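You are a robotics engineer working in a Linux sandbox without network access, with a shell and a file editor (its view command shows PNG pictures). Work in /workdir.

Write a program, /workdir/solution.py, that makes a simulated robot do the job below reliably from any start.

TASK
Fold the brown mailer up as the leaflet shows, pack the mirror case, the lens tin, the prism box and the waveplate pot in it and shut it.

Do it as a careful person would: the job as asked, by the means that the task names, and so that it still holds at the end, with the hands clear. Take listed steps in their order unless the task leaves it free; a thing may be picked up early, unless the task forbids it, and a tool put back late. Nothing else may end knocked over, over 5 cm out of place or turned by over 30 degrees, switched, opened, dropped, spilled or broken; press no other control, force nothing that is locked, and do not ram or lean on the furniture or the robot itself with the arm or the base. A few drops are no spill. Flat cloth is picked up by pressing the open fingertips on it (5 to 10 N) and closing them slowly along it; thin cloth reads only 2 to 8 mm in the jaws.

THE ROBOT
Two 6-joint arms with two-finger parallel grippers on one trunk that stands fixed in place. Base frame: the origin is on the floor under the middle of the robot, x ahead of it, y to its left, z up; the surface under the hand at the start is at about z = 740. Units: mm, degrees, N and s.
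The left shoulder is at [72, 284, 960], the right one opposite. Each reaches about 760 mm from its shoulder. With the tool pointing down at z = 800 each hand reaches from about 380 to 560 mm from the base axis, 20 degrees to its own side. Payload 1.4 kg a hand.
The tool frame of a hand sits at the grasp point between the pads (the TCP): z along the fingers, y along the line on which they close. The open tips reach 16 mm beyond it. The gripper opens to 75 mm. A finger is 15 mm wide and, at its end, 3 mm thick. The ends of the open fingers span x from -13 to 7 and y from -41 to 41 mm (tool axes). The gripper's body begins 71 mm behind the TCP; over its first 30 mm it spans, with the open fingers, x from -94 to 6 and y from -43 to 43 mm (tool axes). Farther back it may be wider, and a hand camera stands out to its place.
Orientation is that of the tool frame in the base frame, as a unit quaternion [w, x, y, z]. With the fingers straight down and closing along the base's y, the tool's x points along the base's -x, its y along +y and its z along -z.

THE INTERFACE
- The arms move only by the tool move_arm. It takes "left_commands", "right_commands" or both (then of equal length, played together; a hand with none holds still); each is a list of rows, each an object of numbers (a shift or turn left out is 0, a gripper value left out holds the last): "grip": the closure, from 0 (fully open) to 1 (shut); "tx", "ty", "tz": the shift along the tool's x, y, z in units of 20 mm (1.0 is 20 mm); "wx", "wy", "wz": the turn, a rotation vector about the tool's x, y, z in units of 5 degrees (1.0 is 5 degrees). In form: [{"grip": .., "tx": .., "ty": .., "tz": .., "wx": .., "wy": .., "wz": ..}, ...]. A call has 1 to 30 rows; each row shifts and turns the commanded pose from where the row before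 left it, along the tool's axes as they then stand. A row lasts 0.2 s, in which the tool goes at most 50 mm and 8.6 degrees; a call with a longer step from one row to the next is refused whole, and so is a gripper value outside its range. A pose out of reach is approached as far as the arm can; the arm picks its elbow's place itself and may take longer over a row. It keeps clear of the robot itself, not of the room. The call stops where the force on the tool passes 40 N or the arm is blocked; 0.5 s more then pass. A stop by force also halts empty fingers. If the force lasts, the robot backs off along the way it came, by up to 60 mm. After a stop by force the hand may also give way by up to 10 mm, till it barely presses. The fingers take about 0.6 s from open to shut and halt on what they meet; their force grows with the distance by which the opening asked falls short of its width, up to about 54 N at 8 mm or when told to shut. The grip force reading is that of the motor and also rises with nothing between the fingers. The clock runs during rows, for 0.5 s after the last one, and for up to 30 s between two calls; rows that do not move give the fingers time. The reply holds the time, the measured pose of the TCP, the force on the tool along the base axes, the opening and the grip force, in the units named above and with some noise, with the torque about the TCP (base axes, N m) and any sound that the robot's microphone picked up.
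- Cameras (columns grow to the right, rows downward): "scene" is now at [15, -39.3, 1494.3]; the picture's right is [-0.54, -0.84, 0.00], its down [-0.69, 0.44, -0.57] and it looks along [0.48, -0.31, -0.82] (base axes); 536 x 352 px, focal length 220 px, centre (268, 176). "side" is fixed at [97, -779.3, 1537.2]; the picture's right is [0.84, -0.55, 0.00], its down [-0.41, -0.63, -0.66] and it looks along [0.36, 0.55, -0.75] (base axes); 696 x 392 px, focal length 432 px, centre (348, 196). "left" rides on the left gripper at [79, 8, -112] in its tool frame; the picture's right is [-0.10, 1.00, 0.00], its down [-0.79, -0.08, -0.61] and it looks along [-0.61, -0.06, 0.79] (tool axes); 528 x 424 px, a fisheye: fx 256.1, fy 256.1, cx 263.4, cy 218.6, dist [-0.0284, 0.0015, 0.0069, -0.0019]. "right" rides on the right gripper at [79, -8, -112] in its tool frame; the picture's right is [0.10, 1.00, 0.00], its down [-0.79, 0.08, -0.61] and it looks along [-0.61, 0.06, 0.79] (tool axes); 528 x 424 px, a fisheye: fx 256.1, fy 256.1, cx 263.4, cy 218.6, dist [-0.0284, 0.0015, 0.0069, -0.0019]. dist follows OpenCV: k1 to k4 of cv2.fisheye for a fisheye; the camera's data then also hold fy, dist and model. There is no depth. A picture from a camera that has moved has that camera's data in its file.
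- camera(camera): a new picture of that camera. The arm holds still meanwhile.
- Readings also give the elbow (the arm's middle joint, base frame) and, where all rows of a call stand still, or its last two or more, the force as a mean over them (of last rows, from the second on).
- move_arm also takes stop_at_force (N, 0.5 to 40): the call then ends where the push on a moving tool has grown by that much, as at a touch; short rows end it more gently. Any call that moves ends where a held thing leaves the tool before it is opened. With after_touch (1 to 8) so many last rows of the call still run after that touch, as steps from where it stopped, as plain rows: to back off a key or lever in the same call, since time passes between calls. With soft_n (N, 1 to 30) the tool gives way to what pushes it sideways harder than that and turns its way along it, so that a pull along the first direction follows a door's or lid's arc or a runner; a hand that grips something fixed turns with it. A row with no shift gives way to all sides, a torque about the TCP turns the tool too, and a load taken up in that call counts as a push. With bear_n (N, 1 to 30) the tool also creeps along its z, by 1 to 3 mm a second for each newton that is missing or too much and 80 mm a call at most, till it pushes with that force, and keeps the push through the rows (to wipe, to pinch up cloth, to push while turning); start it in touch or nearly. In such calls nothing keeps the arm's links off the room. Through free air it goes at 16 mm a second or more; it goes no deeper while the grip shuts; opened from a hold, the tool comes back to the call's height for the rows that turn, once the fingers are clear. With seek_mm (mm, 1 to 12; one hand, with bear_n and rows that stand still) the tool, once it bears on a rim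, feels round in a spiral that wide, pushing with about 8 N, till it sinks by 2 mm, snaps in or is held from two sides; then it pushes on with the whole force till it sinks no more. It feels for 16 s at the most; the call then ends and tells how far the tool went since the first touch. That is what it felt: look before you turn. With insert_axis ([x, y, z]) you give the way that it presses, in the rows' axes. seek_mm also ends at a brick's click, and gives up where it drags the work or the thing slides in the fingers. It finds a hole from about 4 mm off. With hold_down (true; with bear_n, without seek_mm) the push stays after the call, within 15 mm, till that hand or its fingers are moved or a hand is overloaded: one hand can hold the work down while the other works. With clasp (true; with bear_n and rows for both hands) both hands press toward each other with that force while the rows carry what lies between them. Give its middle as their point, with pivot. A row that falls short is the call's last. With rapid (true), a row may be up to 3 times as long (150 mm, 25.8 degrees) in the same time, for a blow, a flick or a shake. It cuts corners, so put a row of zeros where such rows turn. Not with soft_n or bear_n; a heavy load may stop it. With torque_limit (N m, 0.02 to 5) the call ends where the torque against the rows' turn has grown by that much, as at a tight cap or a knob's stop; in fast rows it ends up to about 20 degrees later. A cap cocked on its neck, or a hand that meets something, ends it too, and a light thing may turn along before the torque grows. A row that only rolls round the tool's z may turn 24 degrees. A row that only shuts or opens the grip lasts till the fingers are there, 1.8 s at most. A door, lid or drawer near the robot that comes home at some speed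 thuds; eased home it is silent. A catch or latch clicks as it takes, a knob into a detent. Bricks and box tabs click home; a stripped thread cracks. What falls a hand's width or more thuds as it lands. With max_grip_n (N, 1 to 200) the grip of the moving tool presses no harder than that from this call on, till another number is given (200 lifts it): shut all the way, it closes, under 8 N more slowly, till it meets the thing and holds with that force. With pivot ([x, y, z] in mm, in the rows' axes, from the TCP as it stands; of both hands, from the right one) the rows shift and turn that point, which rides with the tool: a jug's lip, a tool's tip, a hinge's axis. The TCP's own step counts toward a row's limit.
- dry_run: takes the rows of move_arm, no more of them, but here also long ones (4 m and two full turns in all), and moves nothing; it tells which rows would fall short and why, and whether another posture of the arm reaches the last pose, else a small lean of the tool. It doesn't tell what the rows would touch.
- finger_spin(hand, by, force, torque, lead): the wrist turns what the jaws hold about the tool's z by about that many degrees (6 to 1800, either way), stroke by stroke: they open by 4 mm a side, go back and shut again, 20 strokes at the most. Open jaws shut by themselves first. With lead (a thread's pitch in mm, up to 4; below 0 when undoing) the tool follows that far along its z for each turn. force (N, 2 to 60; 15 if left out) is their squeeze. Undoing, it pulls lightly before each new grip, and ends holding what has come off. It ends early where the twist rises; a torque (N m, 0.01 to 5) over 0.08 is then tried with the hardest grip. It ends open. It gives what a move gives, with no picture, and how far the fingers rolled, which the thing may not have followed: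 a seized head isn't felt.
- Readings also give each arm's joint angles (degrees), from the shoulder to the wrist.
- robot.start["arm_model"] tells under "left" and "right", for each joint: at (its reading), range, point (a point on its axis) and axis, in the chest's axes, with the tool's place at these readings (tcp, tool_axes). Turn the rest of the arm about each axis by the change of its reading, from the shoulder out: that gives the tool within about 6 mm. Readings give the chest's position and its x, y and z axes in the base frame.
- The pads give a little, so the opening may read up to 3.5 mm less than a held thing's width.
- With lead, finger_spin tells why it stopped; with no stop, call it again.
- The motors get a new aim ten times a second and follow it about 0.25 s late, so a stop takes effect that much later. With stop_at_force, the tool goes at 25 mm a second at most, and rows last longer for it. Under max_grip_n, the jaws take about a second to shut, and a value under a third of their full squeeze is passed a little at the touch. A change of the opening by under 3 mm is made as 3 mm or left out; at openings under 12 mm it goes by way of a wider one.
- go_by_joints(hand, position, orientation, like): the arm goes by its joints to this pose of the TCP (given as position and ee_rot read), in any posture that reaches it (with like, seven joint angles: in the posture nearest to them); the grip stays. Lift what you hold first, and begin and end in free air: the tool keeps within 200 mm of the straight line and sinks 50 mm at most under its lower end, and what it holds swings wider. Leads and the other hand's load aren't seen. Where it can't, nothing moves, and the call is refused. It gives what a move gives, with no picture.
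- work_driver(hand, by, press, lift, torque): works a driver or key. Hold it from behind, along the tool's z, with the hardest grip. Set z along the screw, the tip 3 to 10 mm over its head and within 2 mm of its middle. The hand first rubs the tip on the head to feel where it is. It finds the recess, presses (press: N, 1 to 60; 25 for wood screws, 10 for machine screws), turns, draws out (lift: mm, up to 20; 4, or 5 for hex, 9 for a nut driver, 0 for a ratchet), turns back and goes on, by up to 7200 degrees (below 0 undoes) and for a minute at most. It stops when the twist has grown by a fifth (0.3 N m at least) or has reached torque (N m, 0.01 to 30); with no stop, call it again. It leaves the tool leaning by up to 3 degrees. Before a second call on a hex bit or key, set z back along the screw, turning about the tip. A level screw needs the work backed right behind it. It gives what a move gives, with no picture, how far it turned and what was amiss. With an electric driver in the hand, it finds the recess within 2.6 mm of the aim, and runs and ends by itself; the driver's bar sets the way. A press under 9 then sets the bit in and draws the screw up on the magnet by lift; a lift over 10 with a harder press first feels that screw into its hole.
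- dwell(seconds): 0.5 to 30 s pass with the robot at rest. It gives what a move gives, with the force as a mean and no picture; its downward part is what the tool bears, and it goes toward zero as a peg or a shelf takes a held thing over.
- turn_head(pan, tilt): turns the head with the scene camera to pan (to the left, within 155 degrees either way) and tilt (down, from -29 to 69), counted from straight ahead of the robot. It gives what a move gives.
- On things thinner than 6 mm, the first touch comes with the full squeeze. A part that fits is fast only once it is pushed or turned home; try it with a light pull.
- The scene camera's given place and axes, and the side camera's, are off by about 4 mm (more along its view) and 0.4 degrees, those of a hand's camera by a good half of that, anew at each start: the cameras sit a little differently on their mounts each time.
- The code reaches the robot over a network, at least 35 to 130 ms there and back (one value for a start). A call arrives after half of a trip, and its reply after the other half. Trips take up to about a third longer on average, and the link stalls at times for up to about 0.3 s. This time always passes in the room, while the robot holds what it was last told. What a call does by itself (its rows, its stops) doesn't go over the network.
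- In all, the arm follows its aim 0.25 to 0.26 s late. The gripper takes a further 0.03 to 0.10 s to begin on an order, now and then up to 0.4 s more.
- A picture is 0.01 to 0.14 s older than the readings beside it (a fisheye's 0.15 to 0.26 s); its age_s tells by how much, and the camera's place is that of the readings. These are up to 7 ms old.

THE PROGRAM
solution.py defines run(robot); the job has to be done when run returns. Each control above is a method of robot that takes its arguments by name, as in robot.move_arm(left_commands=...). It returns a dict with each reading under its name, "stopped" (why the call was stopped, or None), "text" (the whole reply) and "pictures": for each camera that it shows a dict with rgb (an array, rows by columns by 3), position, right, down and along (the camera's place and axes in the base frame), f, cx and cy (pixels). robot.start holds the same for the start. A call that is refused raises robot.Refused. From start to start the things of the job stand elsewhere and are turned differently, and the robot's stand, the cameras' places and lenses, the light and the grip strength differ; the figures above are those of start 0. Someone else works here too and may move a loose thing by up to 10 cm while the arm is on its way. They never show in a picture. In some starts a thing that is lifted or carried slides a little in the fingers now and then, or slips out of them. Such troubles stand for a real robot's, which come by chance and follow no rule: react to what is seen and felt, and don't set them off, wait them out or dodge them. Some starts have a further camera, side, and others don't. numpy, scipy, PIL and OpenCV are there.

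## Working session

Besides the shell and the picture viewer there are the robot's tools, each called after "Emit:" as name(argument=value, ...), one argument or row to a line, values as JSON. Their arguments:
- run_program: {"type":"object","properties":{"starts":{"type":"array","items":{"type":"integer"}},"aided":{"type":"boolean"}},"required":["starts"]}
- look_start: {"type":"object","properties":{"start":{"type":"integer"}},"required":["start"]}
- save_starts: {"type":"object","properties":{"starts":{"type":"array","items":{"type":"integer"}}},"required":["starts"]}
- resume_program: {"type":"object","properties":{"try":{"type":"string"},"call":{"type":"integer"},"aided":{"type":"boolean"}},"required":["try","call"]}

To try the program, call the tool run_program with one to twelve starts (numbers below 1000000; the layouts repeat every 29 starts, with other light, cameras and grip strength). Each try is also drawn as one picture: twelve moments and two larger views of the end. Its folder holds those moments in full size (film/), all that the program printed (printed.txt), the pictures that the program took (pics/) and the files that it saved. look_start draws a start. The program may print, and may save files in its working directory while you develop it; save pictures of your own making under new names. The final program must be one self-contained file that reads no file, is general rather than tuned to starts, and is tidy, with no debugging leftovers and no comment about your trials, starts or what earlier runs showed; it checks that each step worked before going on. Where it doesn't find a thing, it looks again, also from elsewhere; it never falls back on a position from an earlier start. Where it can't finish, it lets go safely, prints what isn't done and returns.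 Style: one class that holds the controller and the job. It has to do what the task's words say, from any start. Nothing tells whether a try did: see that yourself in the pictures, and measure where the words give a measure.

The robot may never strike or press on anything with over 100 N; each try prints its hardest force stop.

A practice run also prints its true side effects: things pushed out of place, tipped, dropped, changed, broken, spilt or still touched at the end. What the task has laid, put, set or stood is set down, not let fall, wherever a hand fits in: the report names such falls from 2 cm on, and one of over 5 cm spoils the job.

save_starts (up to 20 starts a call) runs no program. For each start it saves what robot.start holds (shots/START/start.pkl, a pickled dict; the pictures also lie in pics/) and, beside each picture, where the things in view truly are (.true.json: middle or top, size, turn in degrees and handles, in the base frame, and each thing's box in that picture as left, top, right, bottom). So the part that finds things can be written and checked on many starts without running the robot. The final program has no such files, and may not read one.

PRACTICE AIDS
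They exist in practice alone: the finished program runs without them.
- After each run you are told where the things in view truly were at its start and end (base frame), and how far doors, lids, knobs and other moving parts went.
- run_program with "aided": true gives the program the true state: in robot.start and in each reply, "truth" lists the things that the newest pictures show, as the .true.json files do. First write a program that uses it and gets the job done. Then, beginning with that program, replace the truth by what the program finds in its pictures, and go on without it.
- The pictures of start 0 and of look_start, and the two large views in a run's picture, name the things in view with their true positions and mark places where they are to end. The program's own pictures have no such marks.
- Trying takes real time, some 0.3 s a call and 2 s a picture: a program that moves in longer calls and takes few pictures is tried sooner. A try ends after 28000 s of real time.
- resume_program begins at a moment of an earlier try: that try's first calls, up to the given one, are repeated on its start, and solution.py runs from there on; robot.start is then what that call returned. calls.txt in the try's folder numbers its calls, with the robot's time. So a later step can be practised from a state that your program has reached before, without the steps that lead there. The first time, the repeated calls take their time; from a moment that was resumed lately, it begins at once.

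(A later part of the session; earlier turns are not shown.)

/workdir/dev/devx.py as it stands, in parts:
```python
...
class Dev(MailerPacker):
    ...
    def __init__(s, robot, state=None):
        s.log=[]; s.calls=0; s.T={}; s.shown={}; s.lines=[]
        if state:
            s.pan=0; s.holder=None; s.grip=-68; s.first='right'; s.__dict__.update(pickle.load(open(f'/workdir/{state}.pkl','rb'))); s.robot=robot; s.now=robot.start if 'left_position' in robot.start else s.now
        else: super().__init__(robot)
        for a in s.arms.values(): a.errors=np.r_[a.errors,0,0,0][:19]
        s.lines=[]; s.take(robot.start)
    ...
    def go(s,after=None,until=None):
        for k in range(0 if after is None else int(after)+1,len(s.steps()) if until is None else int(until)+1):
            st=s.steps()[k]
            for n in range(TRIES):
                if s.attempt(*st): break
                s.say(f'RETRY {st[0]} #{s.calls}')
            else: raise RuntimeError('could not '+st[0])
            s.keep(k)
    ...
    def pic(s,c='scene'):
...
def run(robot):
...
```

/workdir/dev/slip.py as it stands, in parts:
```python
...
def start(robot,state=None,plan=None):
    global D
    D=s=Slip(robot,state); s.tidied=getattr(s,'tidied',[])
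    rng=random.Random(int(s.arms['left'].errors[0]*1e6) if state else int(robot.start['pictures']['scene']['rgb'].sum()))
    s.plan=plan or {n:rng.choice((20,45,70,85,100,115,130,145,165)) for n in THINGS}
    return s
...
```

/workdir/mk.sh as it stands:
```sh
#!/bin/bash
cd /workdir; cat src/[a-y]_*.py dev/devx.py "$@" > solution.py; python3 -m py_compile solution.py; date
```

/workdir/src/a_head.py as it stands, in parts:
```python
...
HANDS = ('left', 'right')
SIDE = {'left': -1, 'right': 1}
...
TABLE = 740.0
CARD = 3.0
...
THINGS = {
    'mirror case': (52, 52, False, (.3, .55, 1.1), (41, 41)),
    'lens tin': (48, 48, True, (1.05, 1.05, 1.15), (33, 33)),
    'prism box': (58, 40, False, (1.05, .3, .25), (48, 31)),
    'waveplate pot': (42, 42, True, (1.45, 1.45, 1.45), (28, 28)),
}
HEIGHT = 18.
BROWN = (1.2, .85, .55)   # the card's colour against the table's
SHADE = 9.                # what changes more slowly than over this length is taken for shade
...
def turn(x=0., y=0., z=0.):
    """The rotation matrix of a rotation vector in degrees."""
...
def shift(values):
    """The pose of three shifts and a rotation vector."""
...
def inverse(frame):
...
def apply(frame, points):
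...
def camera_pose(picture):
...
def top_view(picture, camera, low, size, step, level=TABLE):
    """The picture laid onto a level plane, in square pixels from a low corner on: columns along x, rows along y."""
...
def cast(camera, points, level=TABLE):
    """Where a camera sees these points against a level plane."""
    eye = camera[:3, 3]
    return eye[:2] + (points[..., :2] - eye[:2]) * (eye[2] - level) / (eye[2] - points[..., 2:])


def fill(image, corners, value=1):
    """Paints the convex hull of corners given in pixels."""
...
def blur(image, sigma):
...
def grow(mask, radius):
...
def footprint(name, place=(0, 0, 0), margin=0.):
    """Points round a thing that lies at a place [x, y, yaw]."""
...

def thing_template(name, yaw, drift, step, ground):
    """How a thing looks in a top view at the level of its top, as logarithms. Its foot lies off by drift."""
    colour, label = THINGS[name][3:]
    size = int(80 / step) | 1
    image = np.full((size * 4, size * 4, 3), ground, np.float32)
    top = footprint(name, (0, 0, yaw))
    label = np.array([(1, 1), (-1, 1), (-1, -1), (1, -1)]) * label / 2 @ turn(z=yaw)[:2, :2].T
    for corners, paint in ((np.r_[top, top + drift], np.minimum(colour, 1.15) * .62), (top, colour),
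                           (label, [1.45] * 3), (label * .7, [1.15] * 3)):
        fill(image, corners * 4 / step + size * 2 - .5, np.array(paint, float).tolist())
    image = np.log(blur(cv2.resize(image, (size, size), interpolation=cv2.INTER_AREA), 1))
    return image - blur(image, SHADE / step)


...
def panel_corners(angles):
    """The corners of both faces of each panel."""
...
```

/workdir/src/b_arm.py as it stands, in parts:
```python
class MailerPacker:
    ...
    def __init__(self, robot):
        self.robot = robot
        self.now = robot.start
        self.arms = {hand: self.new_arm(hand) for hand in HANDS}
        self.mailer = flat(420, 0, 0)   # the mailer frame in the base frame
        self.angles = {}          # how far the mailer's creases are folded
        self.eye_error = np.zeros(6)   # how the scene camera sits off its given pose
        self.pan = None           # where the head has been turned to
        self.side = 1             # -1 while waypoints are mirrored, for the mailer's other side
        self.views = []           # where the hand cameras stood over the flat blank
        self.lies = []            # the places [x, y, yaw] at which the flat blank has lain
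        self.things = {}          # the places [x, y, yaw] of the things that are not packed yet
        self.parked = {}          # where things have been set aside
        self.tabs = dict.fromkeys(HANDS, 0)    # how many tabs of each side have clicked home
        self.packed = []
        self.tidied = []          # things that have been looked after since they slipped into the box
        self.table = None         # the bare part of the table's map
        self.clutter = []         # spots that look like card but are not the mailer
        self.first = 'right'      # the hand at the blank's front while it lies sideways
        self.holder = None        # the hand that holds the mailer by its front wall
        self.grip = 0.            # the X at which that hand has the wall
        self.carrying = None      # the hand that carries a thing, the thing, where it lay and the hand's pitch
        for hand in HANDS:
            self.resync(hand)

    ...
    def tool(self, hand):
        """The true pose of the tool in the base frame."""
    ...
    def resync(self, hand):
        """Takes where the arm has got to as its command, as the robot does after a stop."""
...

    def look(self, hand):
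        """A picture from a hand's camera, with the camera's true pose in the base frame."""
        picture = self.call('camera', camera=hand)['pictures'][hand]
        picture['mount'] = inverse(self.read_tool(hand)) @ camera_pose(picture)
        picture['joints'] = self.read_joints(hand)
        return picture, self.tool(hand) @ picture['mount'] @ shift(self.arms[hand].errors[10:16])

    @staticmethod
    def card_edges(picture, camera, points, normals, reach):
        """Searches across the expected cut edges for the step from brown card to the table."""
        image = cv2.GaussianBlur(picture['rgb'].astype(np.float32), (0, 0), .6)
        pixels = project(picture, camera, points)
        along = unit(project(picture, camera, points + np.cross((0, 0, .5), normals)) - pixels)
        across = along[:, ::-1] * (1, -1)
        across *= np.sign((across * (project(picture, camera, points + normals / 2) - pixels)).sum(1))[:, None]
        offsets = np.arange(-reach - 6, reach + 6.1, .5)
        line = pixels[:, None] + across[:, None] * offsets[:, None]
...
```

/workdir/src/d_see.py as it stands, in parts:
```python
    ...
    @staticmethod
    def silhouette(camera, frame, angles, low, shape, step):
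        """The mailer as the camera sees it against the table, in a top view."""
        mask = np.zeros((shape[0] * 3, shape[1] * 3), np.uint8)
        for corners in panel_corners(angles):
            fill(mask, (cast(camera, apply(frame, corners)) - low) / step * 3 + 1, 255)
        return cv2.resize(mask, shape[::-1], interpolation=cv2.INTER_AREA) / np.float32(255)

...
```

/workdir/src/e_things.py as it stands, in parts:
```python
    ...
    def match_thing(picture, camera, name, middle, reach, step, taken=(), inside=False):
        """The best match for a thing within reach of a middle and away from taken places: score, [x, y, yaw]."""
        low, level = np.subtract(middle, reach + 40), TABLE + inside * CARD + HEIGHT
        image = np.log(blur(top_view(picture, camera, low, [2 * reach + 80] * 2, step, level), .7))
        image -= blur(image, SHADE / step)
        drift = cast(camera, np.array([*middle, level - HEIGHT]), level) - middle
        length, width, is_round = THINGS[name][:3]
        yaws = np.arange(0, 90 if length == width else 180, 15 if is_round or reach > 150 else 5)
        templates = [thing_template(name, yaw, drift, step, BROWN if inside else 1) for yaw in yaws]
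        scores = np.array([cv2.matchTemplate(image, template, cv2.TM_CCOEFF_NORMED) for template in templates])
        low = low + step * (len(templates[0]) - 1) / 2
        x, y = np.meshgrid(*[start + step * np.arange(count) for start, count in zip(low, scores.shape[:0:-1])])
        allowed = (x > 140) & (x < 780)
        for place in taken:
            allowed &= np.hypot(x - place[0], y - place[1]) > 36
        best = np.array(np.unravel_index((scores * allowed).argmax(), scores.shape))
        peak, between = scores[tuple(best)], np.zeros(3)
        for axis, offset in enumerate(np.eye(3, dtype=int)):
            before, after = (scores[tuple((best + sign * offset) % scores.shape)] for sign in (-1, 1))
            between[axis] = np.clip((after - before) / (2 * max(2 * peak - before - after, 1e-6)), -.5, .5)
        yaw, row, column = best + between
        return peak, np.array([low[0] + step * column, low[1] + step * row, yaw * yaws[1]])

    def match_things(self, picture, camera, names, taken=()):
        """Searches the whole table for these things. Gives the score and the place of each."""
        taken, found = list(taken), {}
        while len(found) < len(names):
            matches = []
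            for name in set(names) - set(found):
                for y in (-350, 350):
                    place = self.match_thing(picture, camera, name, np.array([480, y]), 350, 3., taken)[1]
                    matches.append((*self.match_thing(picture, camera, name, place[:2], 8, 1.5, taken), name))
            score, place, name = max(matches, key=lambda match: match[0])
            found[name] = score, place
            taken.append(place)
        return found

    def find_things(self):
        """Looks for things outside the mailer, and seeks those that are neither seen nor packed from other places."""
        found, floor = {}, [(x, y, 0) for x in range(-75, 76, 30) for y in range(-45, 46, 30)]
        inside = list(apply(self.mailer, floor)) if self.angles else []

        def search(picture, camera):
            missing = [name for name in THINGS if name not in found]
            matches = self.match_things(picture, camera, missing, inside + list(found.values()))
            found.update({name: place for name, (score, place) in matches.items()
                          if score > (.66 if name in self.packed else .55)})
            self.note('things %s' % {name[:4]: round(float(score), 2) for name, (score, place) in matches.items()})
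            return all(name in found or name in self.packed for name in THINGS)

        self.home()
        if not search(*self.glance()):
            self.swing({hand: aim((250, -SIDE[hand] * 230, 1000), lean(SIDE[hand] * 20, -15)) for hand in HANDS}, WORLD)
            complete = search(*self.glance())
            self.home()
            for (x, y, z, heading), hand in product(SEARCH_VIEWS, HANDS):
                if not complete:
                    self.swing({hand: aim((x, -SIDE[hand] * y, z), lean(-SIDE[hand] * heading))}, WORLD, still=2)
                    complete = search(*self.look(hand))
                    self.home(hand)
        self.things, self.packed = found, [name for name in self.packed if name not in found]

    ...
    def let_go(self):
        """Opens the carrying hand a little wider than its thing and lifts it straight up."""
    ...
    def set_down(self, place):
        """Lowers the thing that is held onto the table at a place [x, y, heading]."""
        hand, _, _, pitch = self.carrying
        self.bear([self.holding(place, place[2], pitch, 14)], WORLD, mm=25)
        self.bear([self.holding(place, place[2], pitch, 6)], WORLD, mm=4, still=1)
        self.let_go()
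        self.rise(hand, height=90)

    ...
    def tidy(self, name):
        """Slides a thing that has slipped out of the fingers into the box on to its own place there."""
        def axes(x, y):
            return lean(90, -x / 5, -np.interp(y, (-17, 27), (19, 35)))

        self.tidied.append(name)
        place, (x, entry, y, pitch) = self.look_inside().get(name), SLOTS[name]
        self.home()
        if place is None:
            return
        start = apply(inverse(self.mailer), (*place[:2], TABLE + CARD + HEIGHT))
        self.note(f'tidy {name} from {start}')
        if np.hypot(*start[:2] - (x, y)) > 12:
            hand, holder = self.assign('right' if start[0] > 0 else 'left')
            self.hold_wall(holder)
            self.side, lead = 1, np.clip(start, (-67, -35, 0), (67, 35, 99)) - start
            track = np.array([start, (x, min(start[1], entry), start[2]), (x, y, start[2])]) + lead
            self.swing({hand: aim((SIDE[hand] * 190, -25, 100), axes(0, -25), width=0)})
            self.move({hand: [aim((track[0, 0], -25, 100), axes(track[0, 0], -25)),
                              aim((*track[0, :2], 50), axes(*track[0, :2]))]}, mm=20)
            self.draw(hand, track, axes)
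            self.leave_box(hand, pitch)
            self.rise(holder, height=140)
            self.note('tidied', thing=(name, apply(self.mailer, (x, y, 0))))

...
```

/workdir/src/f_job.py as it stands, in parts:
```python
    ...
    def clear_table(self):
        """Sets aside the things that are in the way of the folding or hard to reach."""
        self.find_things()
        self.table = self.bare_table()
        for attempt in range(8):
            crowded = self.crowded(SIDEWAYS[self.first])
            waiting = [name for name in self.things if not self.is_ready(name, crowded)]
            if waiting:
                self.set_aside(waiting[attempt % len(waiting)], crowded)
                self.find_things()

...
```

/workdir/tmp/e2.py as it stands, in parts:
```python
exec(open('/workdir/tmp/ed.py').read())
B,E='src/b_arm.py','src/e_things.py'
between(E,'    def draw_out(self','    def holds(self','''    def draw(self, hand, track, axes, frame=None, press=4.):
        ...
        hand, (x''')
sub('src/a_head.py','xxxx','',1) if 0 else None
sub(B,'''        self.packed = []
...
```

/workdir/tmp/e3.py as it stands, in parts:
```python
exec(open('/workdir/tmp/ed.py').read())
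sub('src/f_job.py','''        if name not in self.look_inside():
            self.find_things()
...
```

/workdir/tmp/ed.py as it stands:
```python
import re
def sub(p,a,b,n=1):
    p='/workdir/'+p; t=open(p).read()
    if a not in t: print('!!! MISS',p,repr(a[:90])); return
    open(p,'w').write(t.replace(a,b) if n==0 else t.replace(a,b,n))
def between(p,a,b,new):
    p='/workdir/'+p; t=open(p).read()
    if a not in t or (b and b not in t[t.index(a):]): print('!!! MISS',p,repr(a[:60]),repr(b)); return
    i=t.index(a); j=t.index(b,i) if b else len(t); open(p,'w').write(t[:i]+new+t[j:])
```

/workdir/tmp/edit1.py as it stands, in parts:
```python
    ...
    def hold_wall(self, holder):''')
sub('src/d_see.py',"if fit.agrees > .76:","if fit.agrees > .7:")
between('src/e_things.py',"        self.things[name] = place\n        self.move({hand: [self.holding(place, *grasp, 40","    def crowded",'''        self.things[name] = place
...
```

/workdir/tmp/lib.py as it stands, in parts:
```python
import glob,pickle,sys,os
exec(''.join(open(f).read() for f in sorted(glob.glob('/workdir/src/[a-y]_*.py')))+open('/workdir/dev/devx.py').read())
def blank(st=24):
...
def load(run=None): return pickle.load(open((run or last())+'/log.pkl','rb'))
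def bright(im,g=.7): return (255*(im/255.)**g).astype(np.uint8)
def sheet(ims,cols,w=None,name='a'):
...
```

```bash
cd /workdir && cat > tmp/e4.py <<'EOF'
exec(open('/workdir/tmp/ed.py').read())
A,B,D,E='src/a_head.py','src/b_arm.py','src/d_see.py','src/e_things.py'
sub(D,'''    def silhouette(camera, frame, angles, low, shape, step):
        """The mailer as the camera sees it against the table, in a top view."""
        mask = np.zeros((shape[0] * 3, shape[1] * 3), np.uint8)
        for corners in panel_corners(angles):
            fill(mask, (cast(camera, apply(frame, corners)) - low) / step * 3 + 1, 255)
''','''    def silhouette(camera, frame, angles, low, shape, step, level=TABLE):
        """The mailer as the camera sees it against a level plane, in a top view."""
        mask = np.zeros((shape[0] * 3, shape[1] * 3), np.uint8)
        for corners in panel_corners(angles):
            fill(mask, (cast(camera, apply(frame, corners), level) - low) / step * 3 + 1, 255)
''')
sub(A,"(eye[2] - level) / (eye[2] - points[..., 2:])","(eye[2] - level) / np.maximum(eye[2] - points[..., 2:], 5)")
between(E,'    @staticmethod\n    def match_thing','        low = low + step * (len(templates','''    def match_thing(self, picture, camera, name, middle, reach, step, taken=(), inside=False):
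        """The best match for a thing within reach of a middle and away from taken places: score, [x, y, yaw]."""
        low, level = np.subtract(middle, reach + 40), TABLE + inside * CARD + HEIGHT
        image = np.log(blur(top_view(picture, camera, low, [2 * reach + 80] * 2, step, level), .7))
        weight = np.ones_like(image)
        if self.angles and not inside:
            box = self.silhouette(camera, self.mailer, self.angles, low, image.shape[:2], step, level)
            weight[grow(box > 0, 3 / step)] = .1
        image = weight * (image - blur(weight * image, SHADE / step) / blur(weight, SHADE / step))
        drift = cast(camera, np.array([*middle, level - HEIGHT]), level) - middle
        length, width, is_round = THINGS[name][:3]
        yaws = np.arange(0, 90 if length == width else 180, 15 if is_round or reach > 150 else 5)
        templates = [[thing_template(name, yaw, drift, step, BROWN if inside else 1, upturned) for yaw in yaws]
                     for upturned in {False, name in self.fallen}]
        scores = np.max([[cv2.matchTemplate(image, template, cv2.TM_CCOEFF_NORMED) for template in face]
                         for face in templates], 0)
''')
sub(E,"(len(templates[0]) - 1)","(len(templates[0][0]) - 1)")
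between(A,'def thing_template','    image = np.log(blur(cv2.resize','''def thing_template(name, yaw, drift, step, ground, upturned):
    """How a thing looks in a top view at the level of its top, as logarithms. Its foot lies off by drift."""
    colour, label = THINGS[name][3:]
    size = int(80 / step) | 1
    image = np.full((size * 4, size * 4, 3), ground, np.float32)
    top = footprint(name, (0, 0, yaw))
    label = np.array([(1, 1), (-1, 1), (-1, -1), (1, -1)]) * label / 2 @ turn(z=yaw)[:2, :2].T
    body = [(np.r_[top, top + drift], np.minimum(colour, 1.15) * .62), (top, colour)]
    for corners, paint in body if upturned else body + [(label, [1.45] * 3), (label * .7, [1.15] * 3)]:
        fill(image, corners * 4 / step + size * 2 - .5, np.array(paint, float).tolist())
''')
sub(B,'''        self.tidied = []          # things that have been looked after since they slipped into the box
''','''        self.fallen = []          # things that have slipped out of the fingers at the box, and may lie upturned
        self.tidied = []          # things that have been looked after since they slipped into the box
''')
sub(E,'''        else:
            self.let_go()''','''        else:
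            self.fallen += [name] * (name in self.packed)
            self.let_go()''')
sub('dev/devx.py',"s.pan=0; s.holder=None;","s.pan=0; s.fallen=[]; s.tidied=[]; s.holder=None;")
EOF
python3 tmp/e4.py; cat > tmp/t3.py <<'EOF'
exec(open('/workdir/tmp/lib.py').read())
from multiprocessing import Pool
cv2.setNumThreads(1)
def one(run):
    L=load(run); s=blank(); out=[]; seen=set()
    for e in L:
        P=e['reply'].get('pictures',{})
        if e['name']!='camera' or 'scene' not in P or e['angles'].get('tuck flap',0)<30 or e['angles'].get('lid',0)>20: continue
        if min(e['now'][h+'_position'][1]*-SIDE[h] for h in HANDS)<400: continue
        s.mailer=e['mailer']; s.angles=e['angles']; pic=P['scene']; cam=camera_pose(pic)@shift(e['eye'])
        T={n:e['T'][n] for n in THINGS}; key=tuple((round(T[n]['centre'][0]/20),round(T[n]['centre'][1]/20)) for n in THINGS)
        if key in seen: continue
        seen.add(key)
        inside=list(apply(s.mailer,[(x, y, 0) for x in range(-75, 76, 30) for y in range(-45, 46, 30)]))
        for fallen in ([],list(THINGS)):
            s.fallen=fallen; M=s.match_things(pic,cam,list(THINGS),inside)
            for n,(sc,pl) in M.items():
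                c=apply(inverse(s.mailer),T[n]['centre']); isin=abs(c[0])<105 and abs(c[1])<66
                out.append((run[-11:],e['call'],n,bool(fallen),isin,T[n]['tilt'],round(float(sc),2),np.hypot(*(pl[:2]-T[n]['centre'][:2])).round(),c[:2].round(),pl[:2].round()))
    return out
R=sum(Pool(8).map(one,sorted(glob.glob('/workdir/runs/093*')+glob.glob('/workdir/runs/086*')+glob.glob('/workdir/runs/081*')[:5])),[])
pickle.dump(R,open('/workdir/tmp/t3.pkl','wb'))
for f in (False,True):
  for n in THINGS:
    good=[r[6] for r in R if r[2]==n and r[3]==f and not r[4] and r[7]<12 and r[5]<5]; fp=[r[6] for r in R if r[2]==n and r[3]==f and r[4]]
    print(f,n,'true',len(good),np.percentile(good,[0,10,50]).round(2).tolist(),'false',np.percentile(fp,[50,90,100]).round(2).tolist())
for r in R:
    if not r[4] and (r[7]>=12 or r[5]>=5 or r[6]<.68) and r[3]: print(*r)
EOF
time python3 tmp/t3.py | cut -c1-150 | head -60
```

```text
False mirror case true 20 [0.77, 0.78, 0.8] false [0.43, 0.47, 0.49]
False lens tin true 41 [0.59, 0.62, 0.77] false [0.38, 0.46, 0.57]
False prism box true 64 [0.7, 0.75, 0.78] false [0.49, 0.54, 0.55]
False waveplate pot true 87 [0.77, 0.77, 0.82] false [0.34, 0.38, 0.42]
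True mirror case true 20 [0.77, 0.78, 0.8] false [0.42, 0.48, 0.49]
True lens tin true 41 [0.59, 0.62, 0.77] false [0.44, 0.55, 0.57]
True prism box true 64 [0.7, 0.75, 0.78] false [0.5, 0.55, 0.57]
True waveplate pot true 87 [0.77, 0.77, 0.82] false [0.36, 0.42, 0.43]
81_start206 355 lens tin True False 0 0.65 3.0 [-384.  137.] [480. 411.]
81_start206 393 lens tin True False 0 0.64 3.0 [-407.  102.] [481. 411.]
86_start220 474 lens tin True False 0 0.65 1.0 [-276.  152.] [531. 278.]
86_start220 499 lens tin True False 0 0.65 1.0 [-276.  152.] [531. 278.]
86_start221 431 lens tin True False 0 0.59 1.0 [-389.  275.] [654. 394.]
86_start221 465 lens tin True False 0 0.59 1.0 [-388.  276.] [654. 395.]
86_start221 498 lens tin True False 0 0.59 1.0 [-389.  275.] [654. 395.]
093_start12 345 lens tin True False 0 0.65 1.0 [-412.   98.] [486. 411.]
093_start12 380 mirror case True False 180 0.75 1.0 [-222.  -23.] [362. 222.]
093_start12 380 lens tin True False 0 0.65 1.0 [-412.   97.] [486. 411.]
093_start12 446 mirror case True False 180 0.76 1.0 [-222.  -22.] [362. 222.]
093_start12 477 mirror case True False 180 0.77 1.0 [-222.  -22.] [362. 222.]
093_start12 516 mirror case True False 180 0.75 1.0 [-222.  -23.] [362. 222.]
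093_start12 547 mirror case True False 180 0.76 1.0 [-222.  -24.] [362. 222.]
093_start12 586 mirror case True False 180 0.76 1.0 [-222.  -23.] [362. 222.]
093_start12 619 mirror case True False 180 0.76 1.0 [-222.  -22.] [362. 222.]
093_start17 358 lens tin True False 0 0.62 1.0 [-288.  157.] [537. 290.]
093_start17 393 lens tin True False 0 0.63 1.0 [-287.  157.] [537. 290.]
093_start17 426 lens tin True False 0 0.62 1.0 [-287.  158.] [537. 290.]
093_start22 440 mirror case True False 0 0.43 549.0 [-139.  -25.] [506. 669.]
093_start22 506 mirror case True False 0 0.43 549.0 [-139.  -25.] [506. 669.]
093_start22 537 mirror case True False 0 0.42 549.0 [-139.  -25.] [506. 668.]
093_start22 576 mirror case True False 0 0.42 550.0 [-139.  -25.] [506. 669.]
093_start22 607 mirror case True False 0 0.42 823.0 [-139.  -25.] [ 506. -669.]
093_start22 646 mirror case True False 0 0.42 549.0 [-139.  -25.] [506. 669.]
093_start22 646 waveplate pot True False 90 0.36 658.0 [134. -23.] [642. 463.]
/093_start9 330 lens tin True False 0 0.65 0.0 [-434.   -6.] [383. 433.]
/093_start9 365 mirror case True False 180 0.75 1.0 [-202.    7.] [391. 200.]
/093_start9 365 lens tin True False 0 0.65 0.0 [-434.   -6.] [383. 433.]
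/093_start9 431 mirror case True False 180 0.75 1.0 [-204.    8.] [392. 203.]
real	7m38.806s
user	14m38.429s
sys	0m3.486s
```

```bash
cd /workdir && cat > tmp/t4.py <<'EOF'
exec(open('/workdir/tmp/lib.py').read())
s=blank(); ims=[]
def show(e,cam,pic,n):
    s.mailer=e['mailer']; s.angles=e['angles']; c=np.array(e['T'][n]['centre'][:2])
    print(n,s.match_thing(pic,cam,n,c,8,1.5),s.match_thing(pic,cam,n,c,160,3.),s.match_thing(pic,cam,n,c,30,1.),c)
    low=c-70; im=top_view(pic,cam,low,(140,140),.5,TABLE+HEIGHT); box=s.silhouette(cam,s.mailer,s.angles,low,im.shape[:2],.5,TABLE+HEIGHT)
    im=bright(np.clip(im,0,255)); im[cv2.Canny((grow(box>0,6)*255).astype(np.uint8),50,100)>0]=(0,255,0); ims.append(im)
L=load('/workdir/runs/093_start22'); e=[e for e in L if e['call']==440][0]; pic=e['reply']['pictures']['scene']; show(e,camera_pose(pic)@shift(e['eye']),pic,'mirror case')
L=load('/workdir/runs/093_start9'); e=[e for e in L if e['call']==442][0]; pic=e['reply']['pictures']['left']
s=blank(9); s.now=e['now']; 
for h in HANDS: s.arms[h].errors=e['errors'][h]; s.resync(h)
show(e,s.tool('left')@pic['mount']@shift(e['errors']['left'][10:16]),pic,'lens tin')
sheet(ims,2,420)
EOF
python3 tmp/t4.py
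```

```text
mirror case (np.float32(0.7173358), array([355. , 141.2,   1. ])) (np.float32(0.7577053), array([354.9, 141.2,   0.7])) (np.float32(0.7028148), array([355. , 141. ,   0.6])) [357. 140.]
lens tin (np.float32(0.6259611), array([304.8, 159.5,  60. ])) (np.float32(0.662249), array([305.2, 159.3,  61.5])) (np.float32(0.5788853), array([304.7, 159.6,  60.1])) [309. 159.]
```

View /workdir/tmp/a.png

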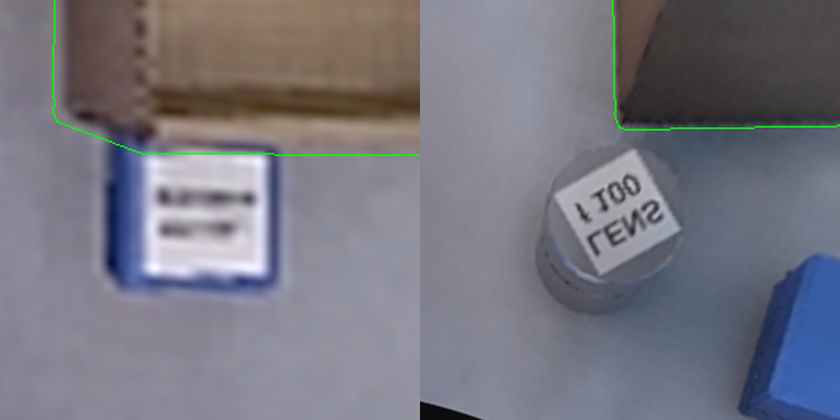

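```bash
cd /workdir && cat > tmp/t4.py <<'EOF'
exec(open('/workdir/tmp/lib.py').read())
s=blank()
L=load('/workdir/runs/093_start22'); e=[e for e in L if e['call']==440][0]; pic=e['reply']['pictures']['scene']; cam=camera_pose(pic)@shift(e['eye'])
s.mailer=e['mailer']; s.angles=e['angles']; n='mirror case'
inside=list(apply(s.mailer,[(x, y, 0) for x in range(-75, 76, 30) for y in range(-45, 46, 30)]))
print({k:e['T'][k]['centre'] for k in THINGS})
for tk in ([],inside):
  for y in (350,-350): print(s.match_thing(pic,cam,n,np.array([480,y]),350,3.,tk))
print(s.match_things(pic,cam,list(THINGS),inside))
EOF
python3 tmp/t4.py
```

```text
{'mirror case': [357.0, 140.0, 749.0], 'lens tin': [295.0, 350.0, 749.0], 'prism box': [353.0, -470.0, 749.0], 'waveplate pot': [485.0, -414.0, 749.0]}
(np.float32(0.6168964), array([506.3, 667.5,   0.2]))
(np.float32(0.6004197), array([ 506.4, -668.5,    0.4]))
(np.float32(0.6168964), array([506.3, 667.5,   0.2]))
(np.float32(0.6004197), array([ 506.4, -668.5,    0.4]))
{'waveplate pot': (np.float32(0.799121), array([ 483.6, -414.2,   72.7])), 'lens tin': (np.float32(0.79523784), array([293.4, 350.4,   2.4])), 'prism box': (np.float32(0.76566833), array([ 351.5, -470.4,  148.7])), 'mirror case': (np.float32(0.42546526), array([505.7, 668.8,  87.1]))}
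```

```bash
cd /workdir && cat > tmp/e5.py <<'EOF'
exec(open('/workdir/tmp/ed.py').read())
A,B,D,E,F='src/a_head.py','src/b_arm.py','src/d_see.py','src/e_things.py','src/f_job.py'
sub(E,'''                for y in (-350, 350):
                    place = self.match_thing(picture, camera, name, np.array([480, y]), 350, 3., taken)[1]
''','''                for middle, reach in halves + beside * (name in self.fallen):
                    place = self.match_thing(picture, camera, name, middle, reach, 3., taken)[1]
''')
sub(E,'''        taken, found = list(taken), {}
''','''        taken, found = list(taken), {}
        halves = [(np.array([480, y]), 350) for y in (-350, 350)]
        beside = [(apply(self.mailer, (x, -25, 0))[:2], 70) for x in (-170, 170)]
''')
sub(E,'''    def find_things(self):
        """Looks for things outside the mailer, and seeks those that are neither seen nor packed from other places."""
        found, floor = {}, [(x, y, 0) for x in range(-75, 76, 30) for y in range(-45, 46, 30)]
''','''    def find_things(self, doubted=()):
        """Looks for things outside the mailer, also from other places if one is neither seen nor surely packed."""
        found, packed = {}, set(self.packed) - set(doubted)
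        floor = [(x, y, 0) for x in range(-75, 76, 30) for y in range(-45, 46, 30)]
''')
sub(E,"if score > (.66 if name in self.packed else .55)})","if score > (.66 if name in packed else .55)})")
sub(E,"return all(name in found or name in self.packed for name in THINGS)","return all(name in found or name in packed for name in THINGS)")
sub(F,'''            self.find_things()
            if name in self.packed:''','''            self.find_things(doubted=self.fallen & {name})
            if name in self.packed:''')
sub(B,"        self.fallen = []          #","        self.fallen = set()       #")
sub(B,"        self.tidied = []          #","        self.tidied = set()       #")
sub(E,"self.tidied.append(name)","self.tidied.add(name)")
sub(E,"self.fallen += [name] * (name in self.packed)","self.fallen |= {name} & set(self.packed)")
sub('dev/devx.py',"s.fallen=[]; s.tidied=[];","s.fallen=set(); s.tidied=set();")
sub('dev/slip.py',"; s.tidied=getattr(s,'tidied',[])","")
sub('dev/slip.py',"rng.choice((20,45,70,85,100,115,130,145,165))","rng.choice((75,85,95,105,112,118,124,130,136))")
EOF
python3 tmp/e5.py; grep -n "== state 15" runs/093*/notes.txt; cat > dev/res.py <<'EOF'
def job(robot): start(robot,'runs/093_start9/15',{'mirror case':130,'lens tin':116,'prism box':115,'waveplate pot':127}).go('15')
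EOF
./mk.sh dev/slip.py dev/res.py
```

```text
runs/093_start0/notes.txt:114:== state 15 fold the tuck flap call 344
runs/093_start12/notes.txt:112:== state 15 fold the tuck flap call 341
runs/093_start17/notes.txt:114:== state 15 fold the tuck flap call 354
runs/093_start2/notes.txt:113:== state 15 fold the tuck flap call 350
runs/093_start22/notes.txt:129:== state 15 fold the tuck flap call 401
runs/093_start9/notes.txt:109:== state 15 fold the tuck flap call 326
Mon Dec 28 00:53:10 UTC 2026
```

```bash
cd /workdir && ./mk.sh dev/slip.py
```

```text
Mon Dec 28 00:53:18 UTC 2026
```

Emit:
run_program(
  starts=[9,12,22,3,27],
  aided=true,
)

```text
start 9: the program ran to its end; ended at 1313 s after 698 calls; force stops 0; side effects: none; picture: runs/094_start9/film.png
truly, at the start (base frame, mm): brown mailer middle [311.0, -14.0, 741.0], turned -81.0 degrees; mirror case middle [489.0, 344.0, 749.0], turned 61.0 degrees; brown mailer inside top [315.0, -13.0, 743.0], turned -81.0 degrees; lens tin middle [349.0, 282.0, 749.0], turned 167.0 degrees; prism box middle [367.0, -501.0, 749.0], turned 165.0 degrees; waveplate pot middle [300.0, -354.0, 749.0], turned 52.0 degrees; brown mailer right wall top middle [339.0, -186.0, 741.0], turned to 0.0 degrees (shut 90.0, open 0.0); brown mailer right outer wall middle [333.0, -152.0, 741.0], turned to 0.0 degrees (shut 90.0, open 0.0); brown mailer right inner wall middle [345.0, -220.0, 741.0], turned to 0.0 degrees (shut 90.0, open 0.0); brown mailer right back ear middle [428.0, -131.0, 741.0], turned to 0.0 degrees (shut 90.0, open 0.0); brown mailer right front ear middle [237.0, -162.0, 741.0], turned to -0.0 degrees (shut 90.0, open 0.0); brown mailer back wall middle [408.0, 2.0, 741.0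], turned to -0.0 degrees (shut 90.0, open 0.0); brown mailer right lid wing middle [524.0, -101.0, 741.0], turned to 0.0 degrees (shut 90.0, open 0.0); brown mailer left outer wall middle [289.0, 124.0, 741.0], turned to 0.0 degrees (shut 90.0, open 0.0); brown mailer left front ear middle [194.0, 104.0, 741.0], turned to -0.0 degrees (shut 90.0, open 0.0); brown mailer left wall top middle [283.0, 159.0, 741.0], turned to 0.0 degrees (shut 90.0, open 0.0)
truly, at the end (base frame, mm): brown mailer middle [380.0, 8.0, 741.0], turned -91.0 degrees; mirror case middle [417.0, -26.0, 752.0], turned -92.0 degrees; brown mailer inside top [384.0, 8.0, 743.0], turned -91.0 degrees; lens tin middle [419.0, 35.0, 752.0], turned -151.0 degrees; brown mailer left wall top middle [383.0, 113.0, 804.0], turned to 93.8 degrees (shut 90.0, open 0.0); brown mailer left front ear middle [346.0, 114.0, 772.0], turned to 89.6 degrees (shut 90.0, open 0.0); brown mailer left outer wall middle [383.0, 117.0, 773.0], turned to 89.6 degrees (shut 90.0, open 0.0); brown mailer right wall top middle [377.0, -97.0, 804.0], turned to 90.9 degrees (shut 90.0, open 0.0); brown mailer left inner wall middle [383.0, 109.0, 773.0], turned to 85.5 degrees (shut 90.0, open 0.0); brown mailer right front ear middle [340.0, -96.0, 772.0], turned to 89.6 degrees (shut 90.0, open 0.0); brown mailer left lid wing middle [382.0, 103.0, 779.0], turned to 95.0 degrees (shut 90.0, open 0.0); brown mailer right outer wall middle [377.0, -100.0, 773.0], turned to 89.6 degrees (shut 90.0, open 0.0)
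truly, parts that move: brown mailer right wall top turns from 90 (shut) to 0 (open) degrees: 0 at the start, 0 to 98 on the way, 90.9 at the end; brown mailer right outer wall turns from 90 (shut) to 0 (open) degrees: 0 at the start, 0 to 90 on the way, 89.6 at the end; brown mailer right inner wall turns from 90 (shut) to 0 (open) degrees: 0 at the start, 0 to 110.6 on the way, 88.4 at the end; brown mailer right back ear turns from 90 (shut) to 0 (open) degrees: 0 at the start, -23.1 to 145.5 on the way, 89.6 at the end; brown mailer right front ear turns from 90 (shut) to 0 (open) degrees: -0 at the start, -19.3 to 152.6 on the way, 89.6 at the end; brown mailer back wall turns from 90 (shut) to 0 (open) degrees: -0 at the start, -0 to 145.9 on the way, 91.2 at the end; brown mailer right lid wing turns from 90 (shut) to 0 (open) degrees: 0 at the start, 0 to 172 on the way, 93.8 at the end; brown mailer left outer wall turns from 90 (shut) to 0 (open) degrees: 0 at the start, 0 to 90.4 on the way, 89.6 at the end
Trying to pack the mirror case: INJECTED slip
Trying to pack the lens tin: INJECTED slip
Trying to pack the prism box: INJECTED slip
Trying to pack the waveplate pot: INJECTED slip
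DONE 698

start 12: the program ran to its end; ended at 1633 s after 794 calls; force stops 0; side effects: wj packed lens was dropped, not set down; lens tin was let fall 6 cm into its place; picture: runs/094_start12/film.png
truly, at the start (base frame, mm): brown mailer middle [439.0, 67.0, 741.0], turned -72.0 degrees; mirror case middle [642.0, 506.0, 749.0], turned 175.0 degrees; brown mailer inside top [443.0, 68.0, 743.0], turned -72.0 degrees; lens tin middle [539.0, 325.0, 749.0], turned 98.0 degrees; prism box middle [532.0, -349.0, 749.0], turned 117.0 degrees; waveplate pot middle [330.0, -178.0, 749.0], turned -56.0 degrees; brown mailer right front ear middle [390.0, -92.0, 741.0], turned to -0.0 degrees (shut 90.0, open 0.0); brown mailer front wall middle [346.0, 36.0, 741.0], turned to 0.0 degrees (shut 90.0, open 0.0); brown mailer right outer wall middle [483.0, -66.0, 741.0], turned to 0.0 degrees (shut 90.0, open 0.0); brown mailer right wall top middle [494.0, -99.0, 741.0], turned to 0.0 degrees (shut 90.0, open 0.0); brown mailer left front ear middle [305.0, 165.0, 741.0], turned to -0.0 degrees (shut 90.0, open 0.0); brown mailer left inner wall middle [374.0, 265.0, 741.0], turned to 0.0 degrees (shut 90.0, open 0.0); brown mailer right inner wall middle [505.0, -132.0, 741.0], turned to 0.0 degrees (shut 90.0, open 0.0); brown mailer left wall top middle [384.0, 233.0, 741.0], turned to 0.0 degrees (shut 90.0, open 0.0); brown mailer left outer wall middle [395.0, 200.0, 741.0], turned to 0.0 degrees (shut 90.0, open 0.0); brown mailer right back ear middle [573.0, -31.0, 741.0], turned to 0.0 degrees (shut 90.0, open 0.0)
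truly, at the end (base frame, mm): brown mailer middle [379.0, 8.0, 741.0], turned -90.0 degrees; mirror case middle [415.0, -23.0, 752.0], turned 89.0 degrees; brown mailer inside top [383.0, 7.0, 743.0], turned -90.0 degrees; lens tin middle [354.0, 75.0, 752.0], turned -93.0 degrees; prism box middle [383.0, 27.0, 752.0], turned 174.0 degrees; waveplate pot middle [355.0, -23.0, 752.0], turned -153.0 degrees; brown mailer left wall top middle [379.0, 113.0, 804.0], turned to 93.7 degrees (shut 90.0, open 0.0); brown mailer left front ear middle [342.0, 113.0, 772.0], turned to 89.6 degrees (shut 90.0, open 0.0); brown mailer left outer wall middle [380.0, 116.0, 773.0], turned to 89.6 degrees (shut 90.0, open 0.0); brown mailer right wall top middle [378.0, -98.0, 804.0], turned to 93.5 degrees (shut 90.0, open 0.0); brown mailer left inner wall middle [379.0, 109.0, 773.0], turned to 85.6 degrees (shut 90.0, open 0.0); brown mailer left lid wing middle [379.0, 103.0, 779.0], turned to 93.5 degrees (shut 90.0, open 0.0); brown mailer right front ear middle [341.0, -97.0, 772.0], turned to 89.6 degrees (shut 90.0, open 0.0); brown mailer right outer wall middle [378.0, -101.0, 773.0], turned to 89.6 degrees (shut 90.0, open 0.0)
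truly, parts that move: brown mailer right front ear turns from 90 (shut) to 0 (open) degrees: -0 at the start, -20.6 to 152.3 on the way, 89.6 at the end; brown mailer front wall turns from 90 (shut) to 0 (open) degrees: 0 at the start, -0.1 to 143.8 on the way, 89.2 at the end; brown mailer right outer wall turns from 90 (shut) to 0 (open) degrees: 0 at the start, 0 to 90.1 on the way, 89.6 at the end; brown mailer right wall top turns from 90 (shut) to 0 (open) degrees: 0 at the start, 0 to 98.1 on the way, 93.5 at the end; brown mailer left front ear turns from 90 (shut) to 0 (open) degrees: -0 at the start, -20.6 to 153.6 on the way, 89.6 at the end; brown mailer left inner wall turns from 90 (shut) to 0 (open) degrees: 0 at the start, -1.6 to 105.3 on the way, 85.6 at the end; brown mailer right inner wall turns from 90 (shut) to 0 (open) degrees: 0 at the start, 0 to 110.1 on the way, 85.8 at the end; brown mailer left wall top turns from 90 (shut) to 0 (open) degrees: 0 at the start, -1.6 to 98.2 on the way, 93.7 at the end
Trying to pack the mirror case: INJECTED slip
Trying to pack the lens tin: INJECTED slip
The lens tin is not to be made out in the box, but it is nowhere outside.
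The lens tin is not to be made out in the box, but it is nowhere outside.
Trying to pack the prism box: INJECTED slip
Trying to pack the waveplate pot: INJECTED slip
The waveplate pot is not to be made out in the box, but it is nowhere outside.
DONE 794

start 22: the program ran to its end; ended at 1414 s after 747 calls; force stops 0; side effects: wj packed prism was dropped, not set down; prism box was let fall 7 cm into its place; picture: runs/094_start22/film.png
truly, at the start (base frame, mm): brown mailer middle [316.0, -25.0, 741.0], turned -111.0 degrees; mirror case middle [516.0, 312.0, 749.0], turned -170.0 degrees; brown mailer inside top [320.0, -27.0, 743.0], turned -111.0 degrees; lens tin middle [295.0, 350.0, 749.0], turned -177.0 degrees; prism box middle [328.0, -357.0, 749.0], turned -18.0 degrees; waveplate pot middle [496.0, -341.0, 749.0], turned 6.0 degrees; brown mailer left front ear middle [274.0, 135.0, 741.0], turned to -0.0 degrees (shut 90.0, open 0.0); brown mailer left outer wall middle [366.0, 106.0, 741.0], turned to 0.0 degrees (shut 90.0, open 0.0); brown mailer left wall top middle [379.0, 138.0, 741.0], turned to 0.0 degrees (shut 90.0, open 0.0); brown mailer left inner wall middle [391.0, 170.0, 741.0], turned to 0.0 degrees (shut 90.0, open 0.0); brown mailer right back ear middle [359.0, -186.0, 741.0], turned to 0.0 degrees (shut 90.0, open 0.0); brown mailer front wall middle [225.0, 10.0, 741.0], turned to 0.0 degrees (shut 90.0, open 0.0); brown mailer right wall top middle [254.0, -189.0, 741.0], turned to 0.0 degrees (shut 90.0, open 0.0); brown mailer right outer wall middle [266.0, -156.0, 741.0], turned to 0.0 degrees (shut 90.0, open 0.0); brown mailer right inner wall middle [242.0, -221.0, 741.0], turned to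 0.0 degrees (shut 90.0, open 0.0); brown mailer right lid wing middle [456.0, -208.0, 741.0], turned to 0.0 degrees (shut 90.0, open 0.0)
truly, at the end (base frame, mm): brown mailer middle [381.0, 0.0, 741.0], turned -89.0 degrees; mirror case middle [420.0, -29.0, 752.0], turned -180.0 degrees; brown mailer inside top [385.0, 0.0, 743.0], turned -89.0 degrees; lens tin middle [420.0, 27.0, 752.0], turned -110.0 degrees; prism box middle [358.0, -56.0, 752.0], turned 2.0 degrees; waveplate pot middle [363.0, -23.0, 763.0], turned -85.0 degrees; brown mailer left wall top middle [380.0, 106.0, 804.0], turned to 92.7 degrees (shut 90.0, open 0.0); brown mailer left front ear middle [343.0, 105.0, 772.0], turned to 89.6 degrees (shut 90.0, open 0.0); brown mailer right wall top middle [383.0, -105.0, 804.0], turned to 94.7 degrees (shut 90.0, open 0.0); brown mailer right front ear middle [346.0, -105.0, 772.0], turned to 89.6 degrees (shut 90.0, open 0.0); brown mailer left outer wall middle [380.0, 109.0, 773.0], turned to 89.6 degrees (shut 90.0, open 0.0); brown mailer right outer wall middle [383.0, -108.0, 773.0], turned to 89.6 degrees (shut 90.0, open 0.0); brown mailer left inner wall middle [380.0, 102.0, 773.0], turned to 86.7 degrees (shut 90.0, open 0.0)
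truly, parts that move: brown mailer left front ear turns from 90 (shut) to 0 (open) degrees: -0 at the start, -22.2 to 151.2 on the way, 89.6 at the end; brown mailer left outer wall turns from 90 (shut) to 0 (open) degrees: 0 at the start, 0 to 90.4 on the way, 89.6 at the end; brown mailer left wall top turns from 90 (shut) to 0 (open) degrees: 0 at the start, 0 to 98.1 on the way, 92.7 at the end; brown mailer left inner wall turns from 90 (shut) to 0 (open) degrees: 0 at the start, 0 to 110.7 on the way, 86.7 at the end; brown mailer right back ear turns from 90 (shut) to 0 (open) degrees: 0 at the start, -23.5 to 144.3 on the way, 89.6 at the end; brown mailer front wall turns from 90 (shut) to 0 (open) degrees: 0 at the start, 0 to 144.4 on the way, 89.2 at the end; brown mailer right wall top turns from 90 (shut) to 0 (open) degrees: 0 at the start, -1.1 to 98.1 on the way, 94.7 at the end; brown mailer right outer wall turns from 90 (shut) to 0 (open) degrees: 0 at the start, 0 to 89.8 on the way, 89.6 at the end
Trying to pack the mirror case: INJECTED slip
Trying to pack the lens tin: INJECTED slip
Trying to pack the prism box: INJECTED slip
Trying to pack the prism box: the fingertips have missed the top of the thing
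Trying to pack the waveplate pot: INJECTED slip
Trying to pack the waveplate pot: the waveplate pot is not in the fingers
DONE 747

start 3: the program ran to its end; ended at 1610 s after 815 calls; force stops 1, the hardest at 43 N; side effects: wj packed prism was dropped, not set down; mirror case was let fall 4 cm into its place; prism box was let fall 8 cm into its place; picture: runs/094_start3/film.png
truly, at the start (base frame, mm): brown mailer middle [418.0, -189.0, 741.0], turned -72.0 degrees; mirror case middle [323.0, 125.0, 749.0], turned 155.0 degrees; brown mailer inside top [421.0, -188.0, 743.0], turned -72.0 degrees; lens tin middle [499.0, 149.0, 749.0], turned 101.0 degrees; prism box middle [352.0, -511.0, 749.0], turned -78.0 degrees; waveplate pot middle [661.0, -354.0, 749.0], turned 134.0 degrees; brown mailer left inner wall middle [354.0, 10.0, 741.0], turned to 0.0 degrees (shut 90.0, open 0.0); brown mailer left wall top middle [365.0, -22.0, 741.0], turned to 0.0 degrees (shut 90.0, open 0.0); brown mailer left front ear middle [284.0, -90.0, 741.0], turned to -0.0 degrees (shut 90.0, open 0.0); brown mailer left outer wall middle [375.0, -56.0, 741.0], turned to 0.0 degrees (shut 90.0, open 0.0); brown mailer front wall middle [324.0, -219.0, 741.0], turned to 0.0 degrees (shut 90.0, open 0.0); brown mailer right front ear middle [366.0, -347.0, 741.0], turned to -0.0 degrees (shut 90.0, open 0.0); brown mailer left back ear middle [469.0, -31.0, 741.0], turned to 0.0 degrees (shut 90.0, open 0.0); brown mailer right outer wall middle [460.0, -322.0, 741.0], turned to 0.0 degrees (shut 90.0, open 0.0); brown mailer right wall top middle [471.0, -356.0, 741.0], turned to 0.0 degrees (shut 90.0, open 0.0); brown mailer right inner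 wall middle [481.0, -388.0, 741.0], turned to 0.0 degrees (shut 90.0, open 0.0)
truly, at the end (base frame, mm): brown mailer middle [400.0, 29.0, 741.0], turned -78.0 degrees; mirror case middle [362.0, 107.0, 769.0], turned -157.0 degrees; brown mailer inside top [404.0, 29.0, 743.0], turned -78.0 degrees; lens tin middle [434.0, 65.0, 752.0], turned 158.0 degrees; prism box middle [379.0, -35.0, 752.0], turned 10.0 degrees; waveplate pot middle [379.0, 8.0, 752.0], turned 135.0 degrees; brown mailer left lid wing middle [391.0, 127.0, 850.0], turned to 88.0 degrees (shut 90.0, open 0.0); brown mailer left wall top middle [378.0, 132.0, 804.0], turned to 93.4 degrees (shut 90.0, open 0.0); brown mailer left front ear middle [342.0, 124.0, 772.0], turned to 89.6 degrees (shut 90.0, open 0.0); brown mailer left outer wall middle [378.0, 135.0, 773.0], turned to 89.6 degrees (shut 90.0, open 0.0); brown mailer left inner wall middle [379.0, 128.0, 773.0], turned to 85.9 degrees (shut 90.0, open 0.0); brown mailer left back ear middle [414.0, 139.0, 771.0], turned to 89.6 degrees (shut 90.0, open 0.0)
truly, parts that move: brown mailer left inner wall turns from 90 (shut) to 0 (open) degrees: 0 at the start, -1.5 to 105.1 on the way, 85.9 at the end; brown mailer left wall top turns from 90 (shut) to 0 (open) degrees: 0 at the start, -1.6 to 98.2 on the way, 93.4 at the end; brown mailer left front ear turns from 90 (shut) to 0 (open) degrees: -0 at the start, -7.5 to 152.3 on the way, 89.6 at the end; brown mailer left outer wall turns from 90 (shut) to 0 (open) degrees: 0 at the start, 0 to 90.4 on the way, 89.6 at the end; brown mailer front wall turns from 90 (shut) to 0 (open) degrees: 0 at the start, 0 to 138.5 on the way, 89.6 at the end; brown mailer right front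 ear turns from 90 (shut) to 0 (open) degrees: -0 at the start, -7.5 to 152.5 on the way, 89.6 at the end; brown mailer left back ear turns from 90 (shut) to 0 (open) degrees: 0 at the start, -18.4 to 146.9 on the way, 89.6 at the end; brown mailer right outer wall turns from 90 (shut) to 0 (open) degrees: 0 at the start, 0 to 90.3 on the way, 89.6 at the end
Trying to pack the mirror case: INJECTED slip
The mirror case is not to be made out in the box, but it is nowhere outside.
The mirror case is not to be made out in the box, but it is nowhere outside.
Trying to pack the lens tin: INJECTED slip
Trying to pack the prism box: INJECTED slip
Trying to pack the prism box: the fingertips have missed the top of the thing
Trying to pack the waveplate pot: INJECTED slip
Trying to shut the lid: stopped in row 14 (left hand): the force on the tool passed its limit at 43 N (the readings are from after the stop); the commanded pose is now the measured one
DONE 815

start 27: the program ran to its end; ended at 922 s after 408 calls; force stops 0; side effects: wj mailer front is still touched; picture: runs/094_start27/film.png
truly, at the start (base frame, mm): brown mailer middle [431.0, -84.0, 741.0], turned -39.0 degrees; mirror case middle [404.0, 252.0, 749.0], turned 142.0 degrees; brown mailer inside top [434.0, -81.0, 743.0], turned -39.0 degrees; lens tin middle [423.0, 336.0, 749.0], turned -94.0 degrees; prism box middle [482.0, -510.0, 749.0], turned 10.0 degrees; waveplate pot middle [481.0, -423.0, 749.0], turned -95.0 degrees; brown mailer left inner wall middle [270.0, 49.0, 741.0], turned to 0.0 degrees (shut 90.0, open 0.0); brown mailer left wall top middle [296.0, 27.0, 741.0], turned to 0.0 degrees (shut 90.0, open 0.0); brown mailer left outer wall middle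 [323.0, 5.0, 741.0], turned to 0.0 degrees (shut 90.0, open 0.0); brown mailer left front ear middle [266.0, -73.0, 741.0], turned to -0.0 degrees (shut 90.0, open 0.0); brown mailer left back ear middle [389.0, 76.0, 741.0], turned to 0.0 degrees (shut 90.0, open 0.0); brown mailer front wall middle [369.0, -160.0, 741.0], turned to 0.0 degrees (shut 90.0, open 0.0); brown mailer left lid wing middle [463.0, 144.0, 741.0], turned to 0.0 degrees (shut 90.0, open 0.0); brown mailer back wall middle [494.0, -8.0, 741.0], turned to -0.0 degrees (shut 90.0, open 0.0); brown mailer lid middle [555.0, 66.0, 741.0], turned to 0.0 degrees (shut 90.0, open 0.0); brown mailer right outer wall middle [539.0, -173.0, 741.0], turned to 0.0 degrees (shut 90.0, open 0.0)
truly, at the end (base frame, mm): brown mailer middle [388.0, 1.0, 742.0], turned -90.0 degrees; mirror case middle [472.0, 415.0, 749.0], turned -164.0 degrees; brown mailer inside top [392.0, 1.0, 743.0], turned -90.0 degrees; lens tin middle [372.0, 441.0, 749.0], turned -75.0 degrees; prism box middle [482.0, -510.0, 749.0], turned 10.0 degrees; waveplate pot middle [481.0, -423.0, 749.0], turned -95.0 degrees; brown mailer right front ear middle [352.0, -104.0, 772.0], turned to 89.6 degrees (shut 90.0, open 0.0); brown mailer front wall middle [321.0, 0.0, 773.0], turned to 89.3 degrees (shut 90.0, open 0.0); brown mailer right inner wall middle [388.0, -100.0, 774.0], turned to 94.9 degrees (shut 90.0, open 0.0); brown mailer right wall top middle [388.0, -104.0, 805.0], turned to 84.4 degrees (shut 90.0, open 0.0); brown mailer right outer wall middle [389.0, -108.0, 773.0], turned to 89.6 degrees (shut 90.0, open 0.0); brown mailer right back ear middle [425.0, -104.0, 772.0], turned to 89.6 degrees (shut 90.0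, open 0.0); brown mailer back wall middle [454.0, 1.0, 773.0], turned to 89.8 degrees (shut 90.0, open 0.0); brown mailer right lid wing middle [456.0, -119.0, 871.0], turned to 1.0 degrees (shut 90.0, open 0.0); brown mailer lid middle [455.0, 1.0, 870.0], turned to -0.4 degrees (shut 90.0, open 0.0); brown mailer left wall top middle [387.0, 106.0, 805.0], turned to 85.4 degrees (shut 90.0, open 0.0)
truly, parts that move: brown mailer left inner wall turns from 90 (shut) to 0 (open) degrees: 0 at the start, -1.5 to 103.8 on the way, 93.9 at the end; brown mailer left wall top turns from 90 (shut) to 0 (open) degrees: 0 at the start, -1.5 to 97.9 on the way, 85.4 at the end; brown mailer left outer wall turns from 90 (shut) to 0 (open) degrees: 0 at the start, 0 to 90.4 on the way, 89.6 at the end; brown mailer left front ear turns from 90 (shut) to 0 (open) degrees: -0 at the start, -20.6 to 152.4 on the way, 89.6 at the end; brown mailer left back ear turns from 90 (shut) to 0 (open) degrees: 0 at the start, -21.3 to 144.2 on the way, 89.6 at the end; brown mailer front wall turns from 90 (shut) to 0 (open) degrees: 0 at the start, 0 to 143.8 on the way, 89.3 at the end; brown mailer left lid wing turns from 90 (shut) to 0 (open) degrees: 0 at the start, 0 to 0.2 on the way, 0.1 at the end; brown mailer back wall turns from 90 (shut) to 0 (open) degrees: -0 at the start, -0 to 145.2 on the way, 89.8 at the end
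ABORT #406 RuntimeError('could not roll the left side in') go:1991
```

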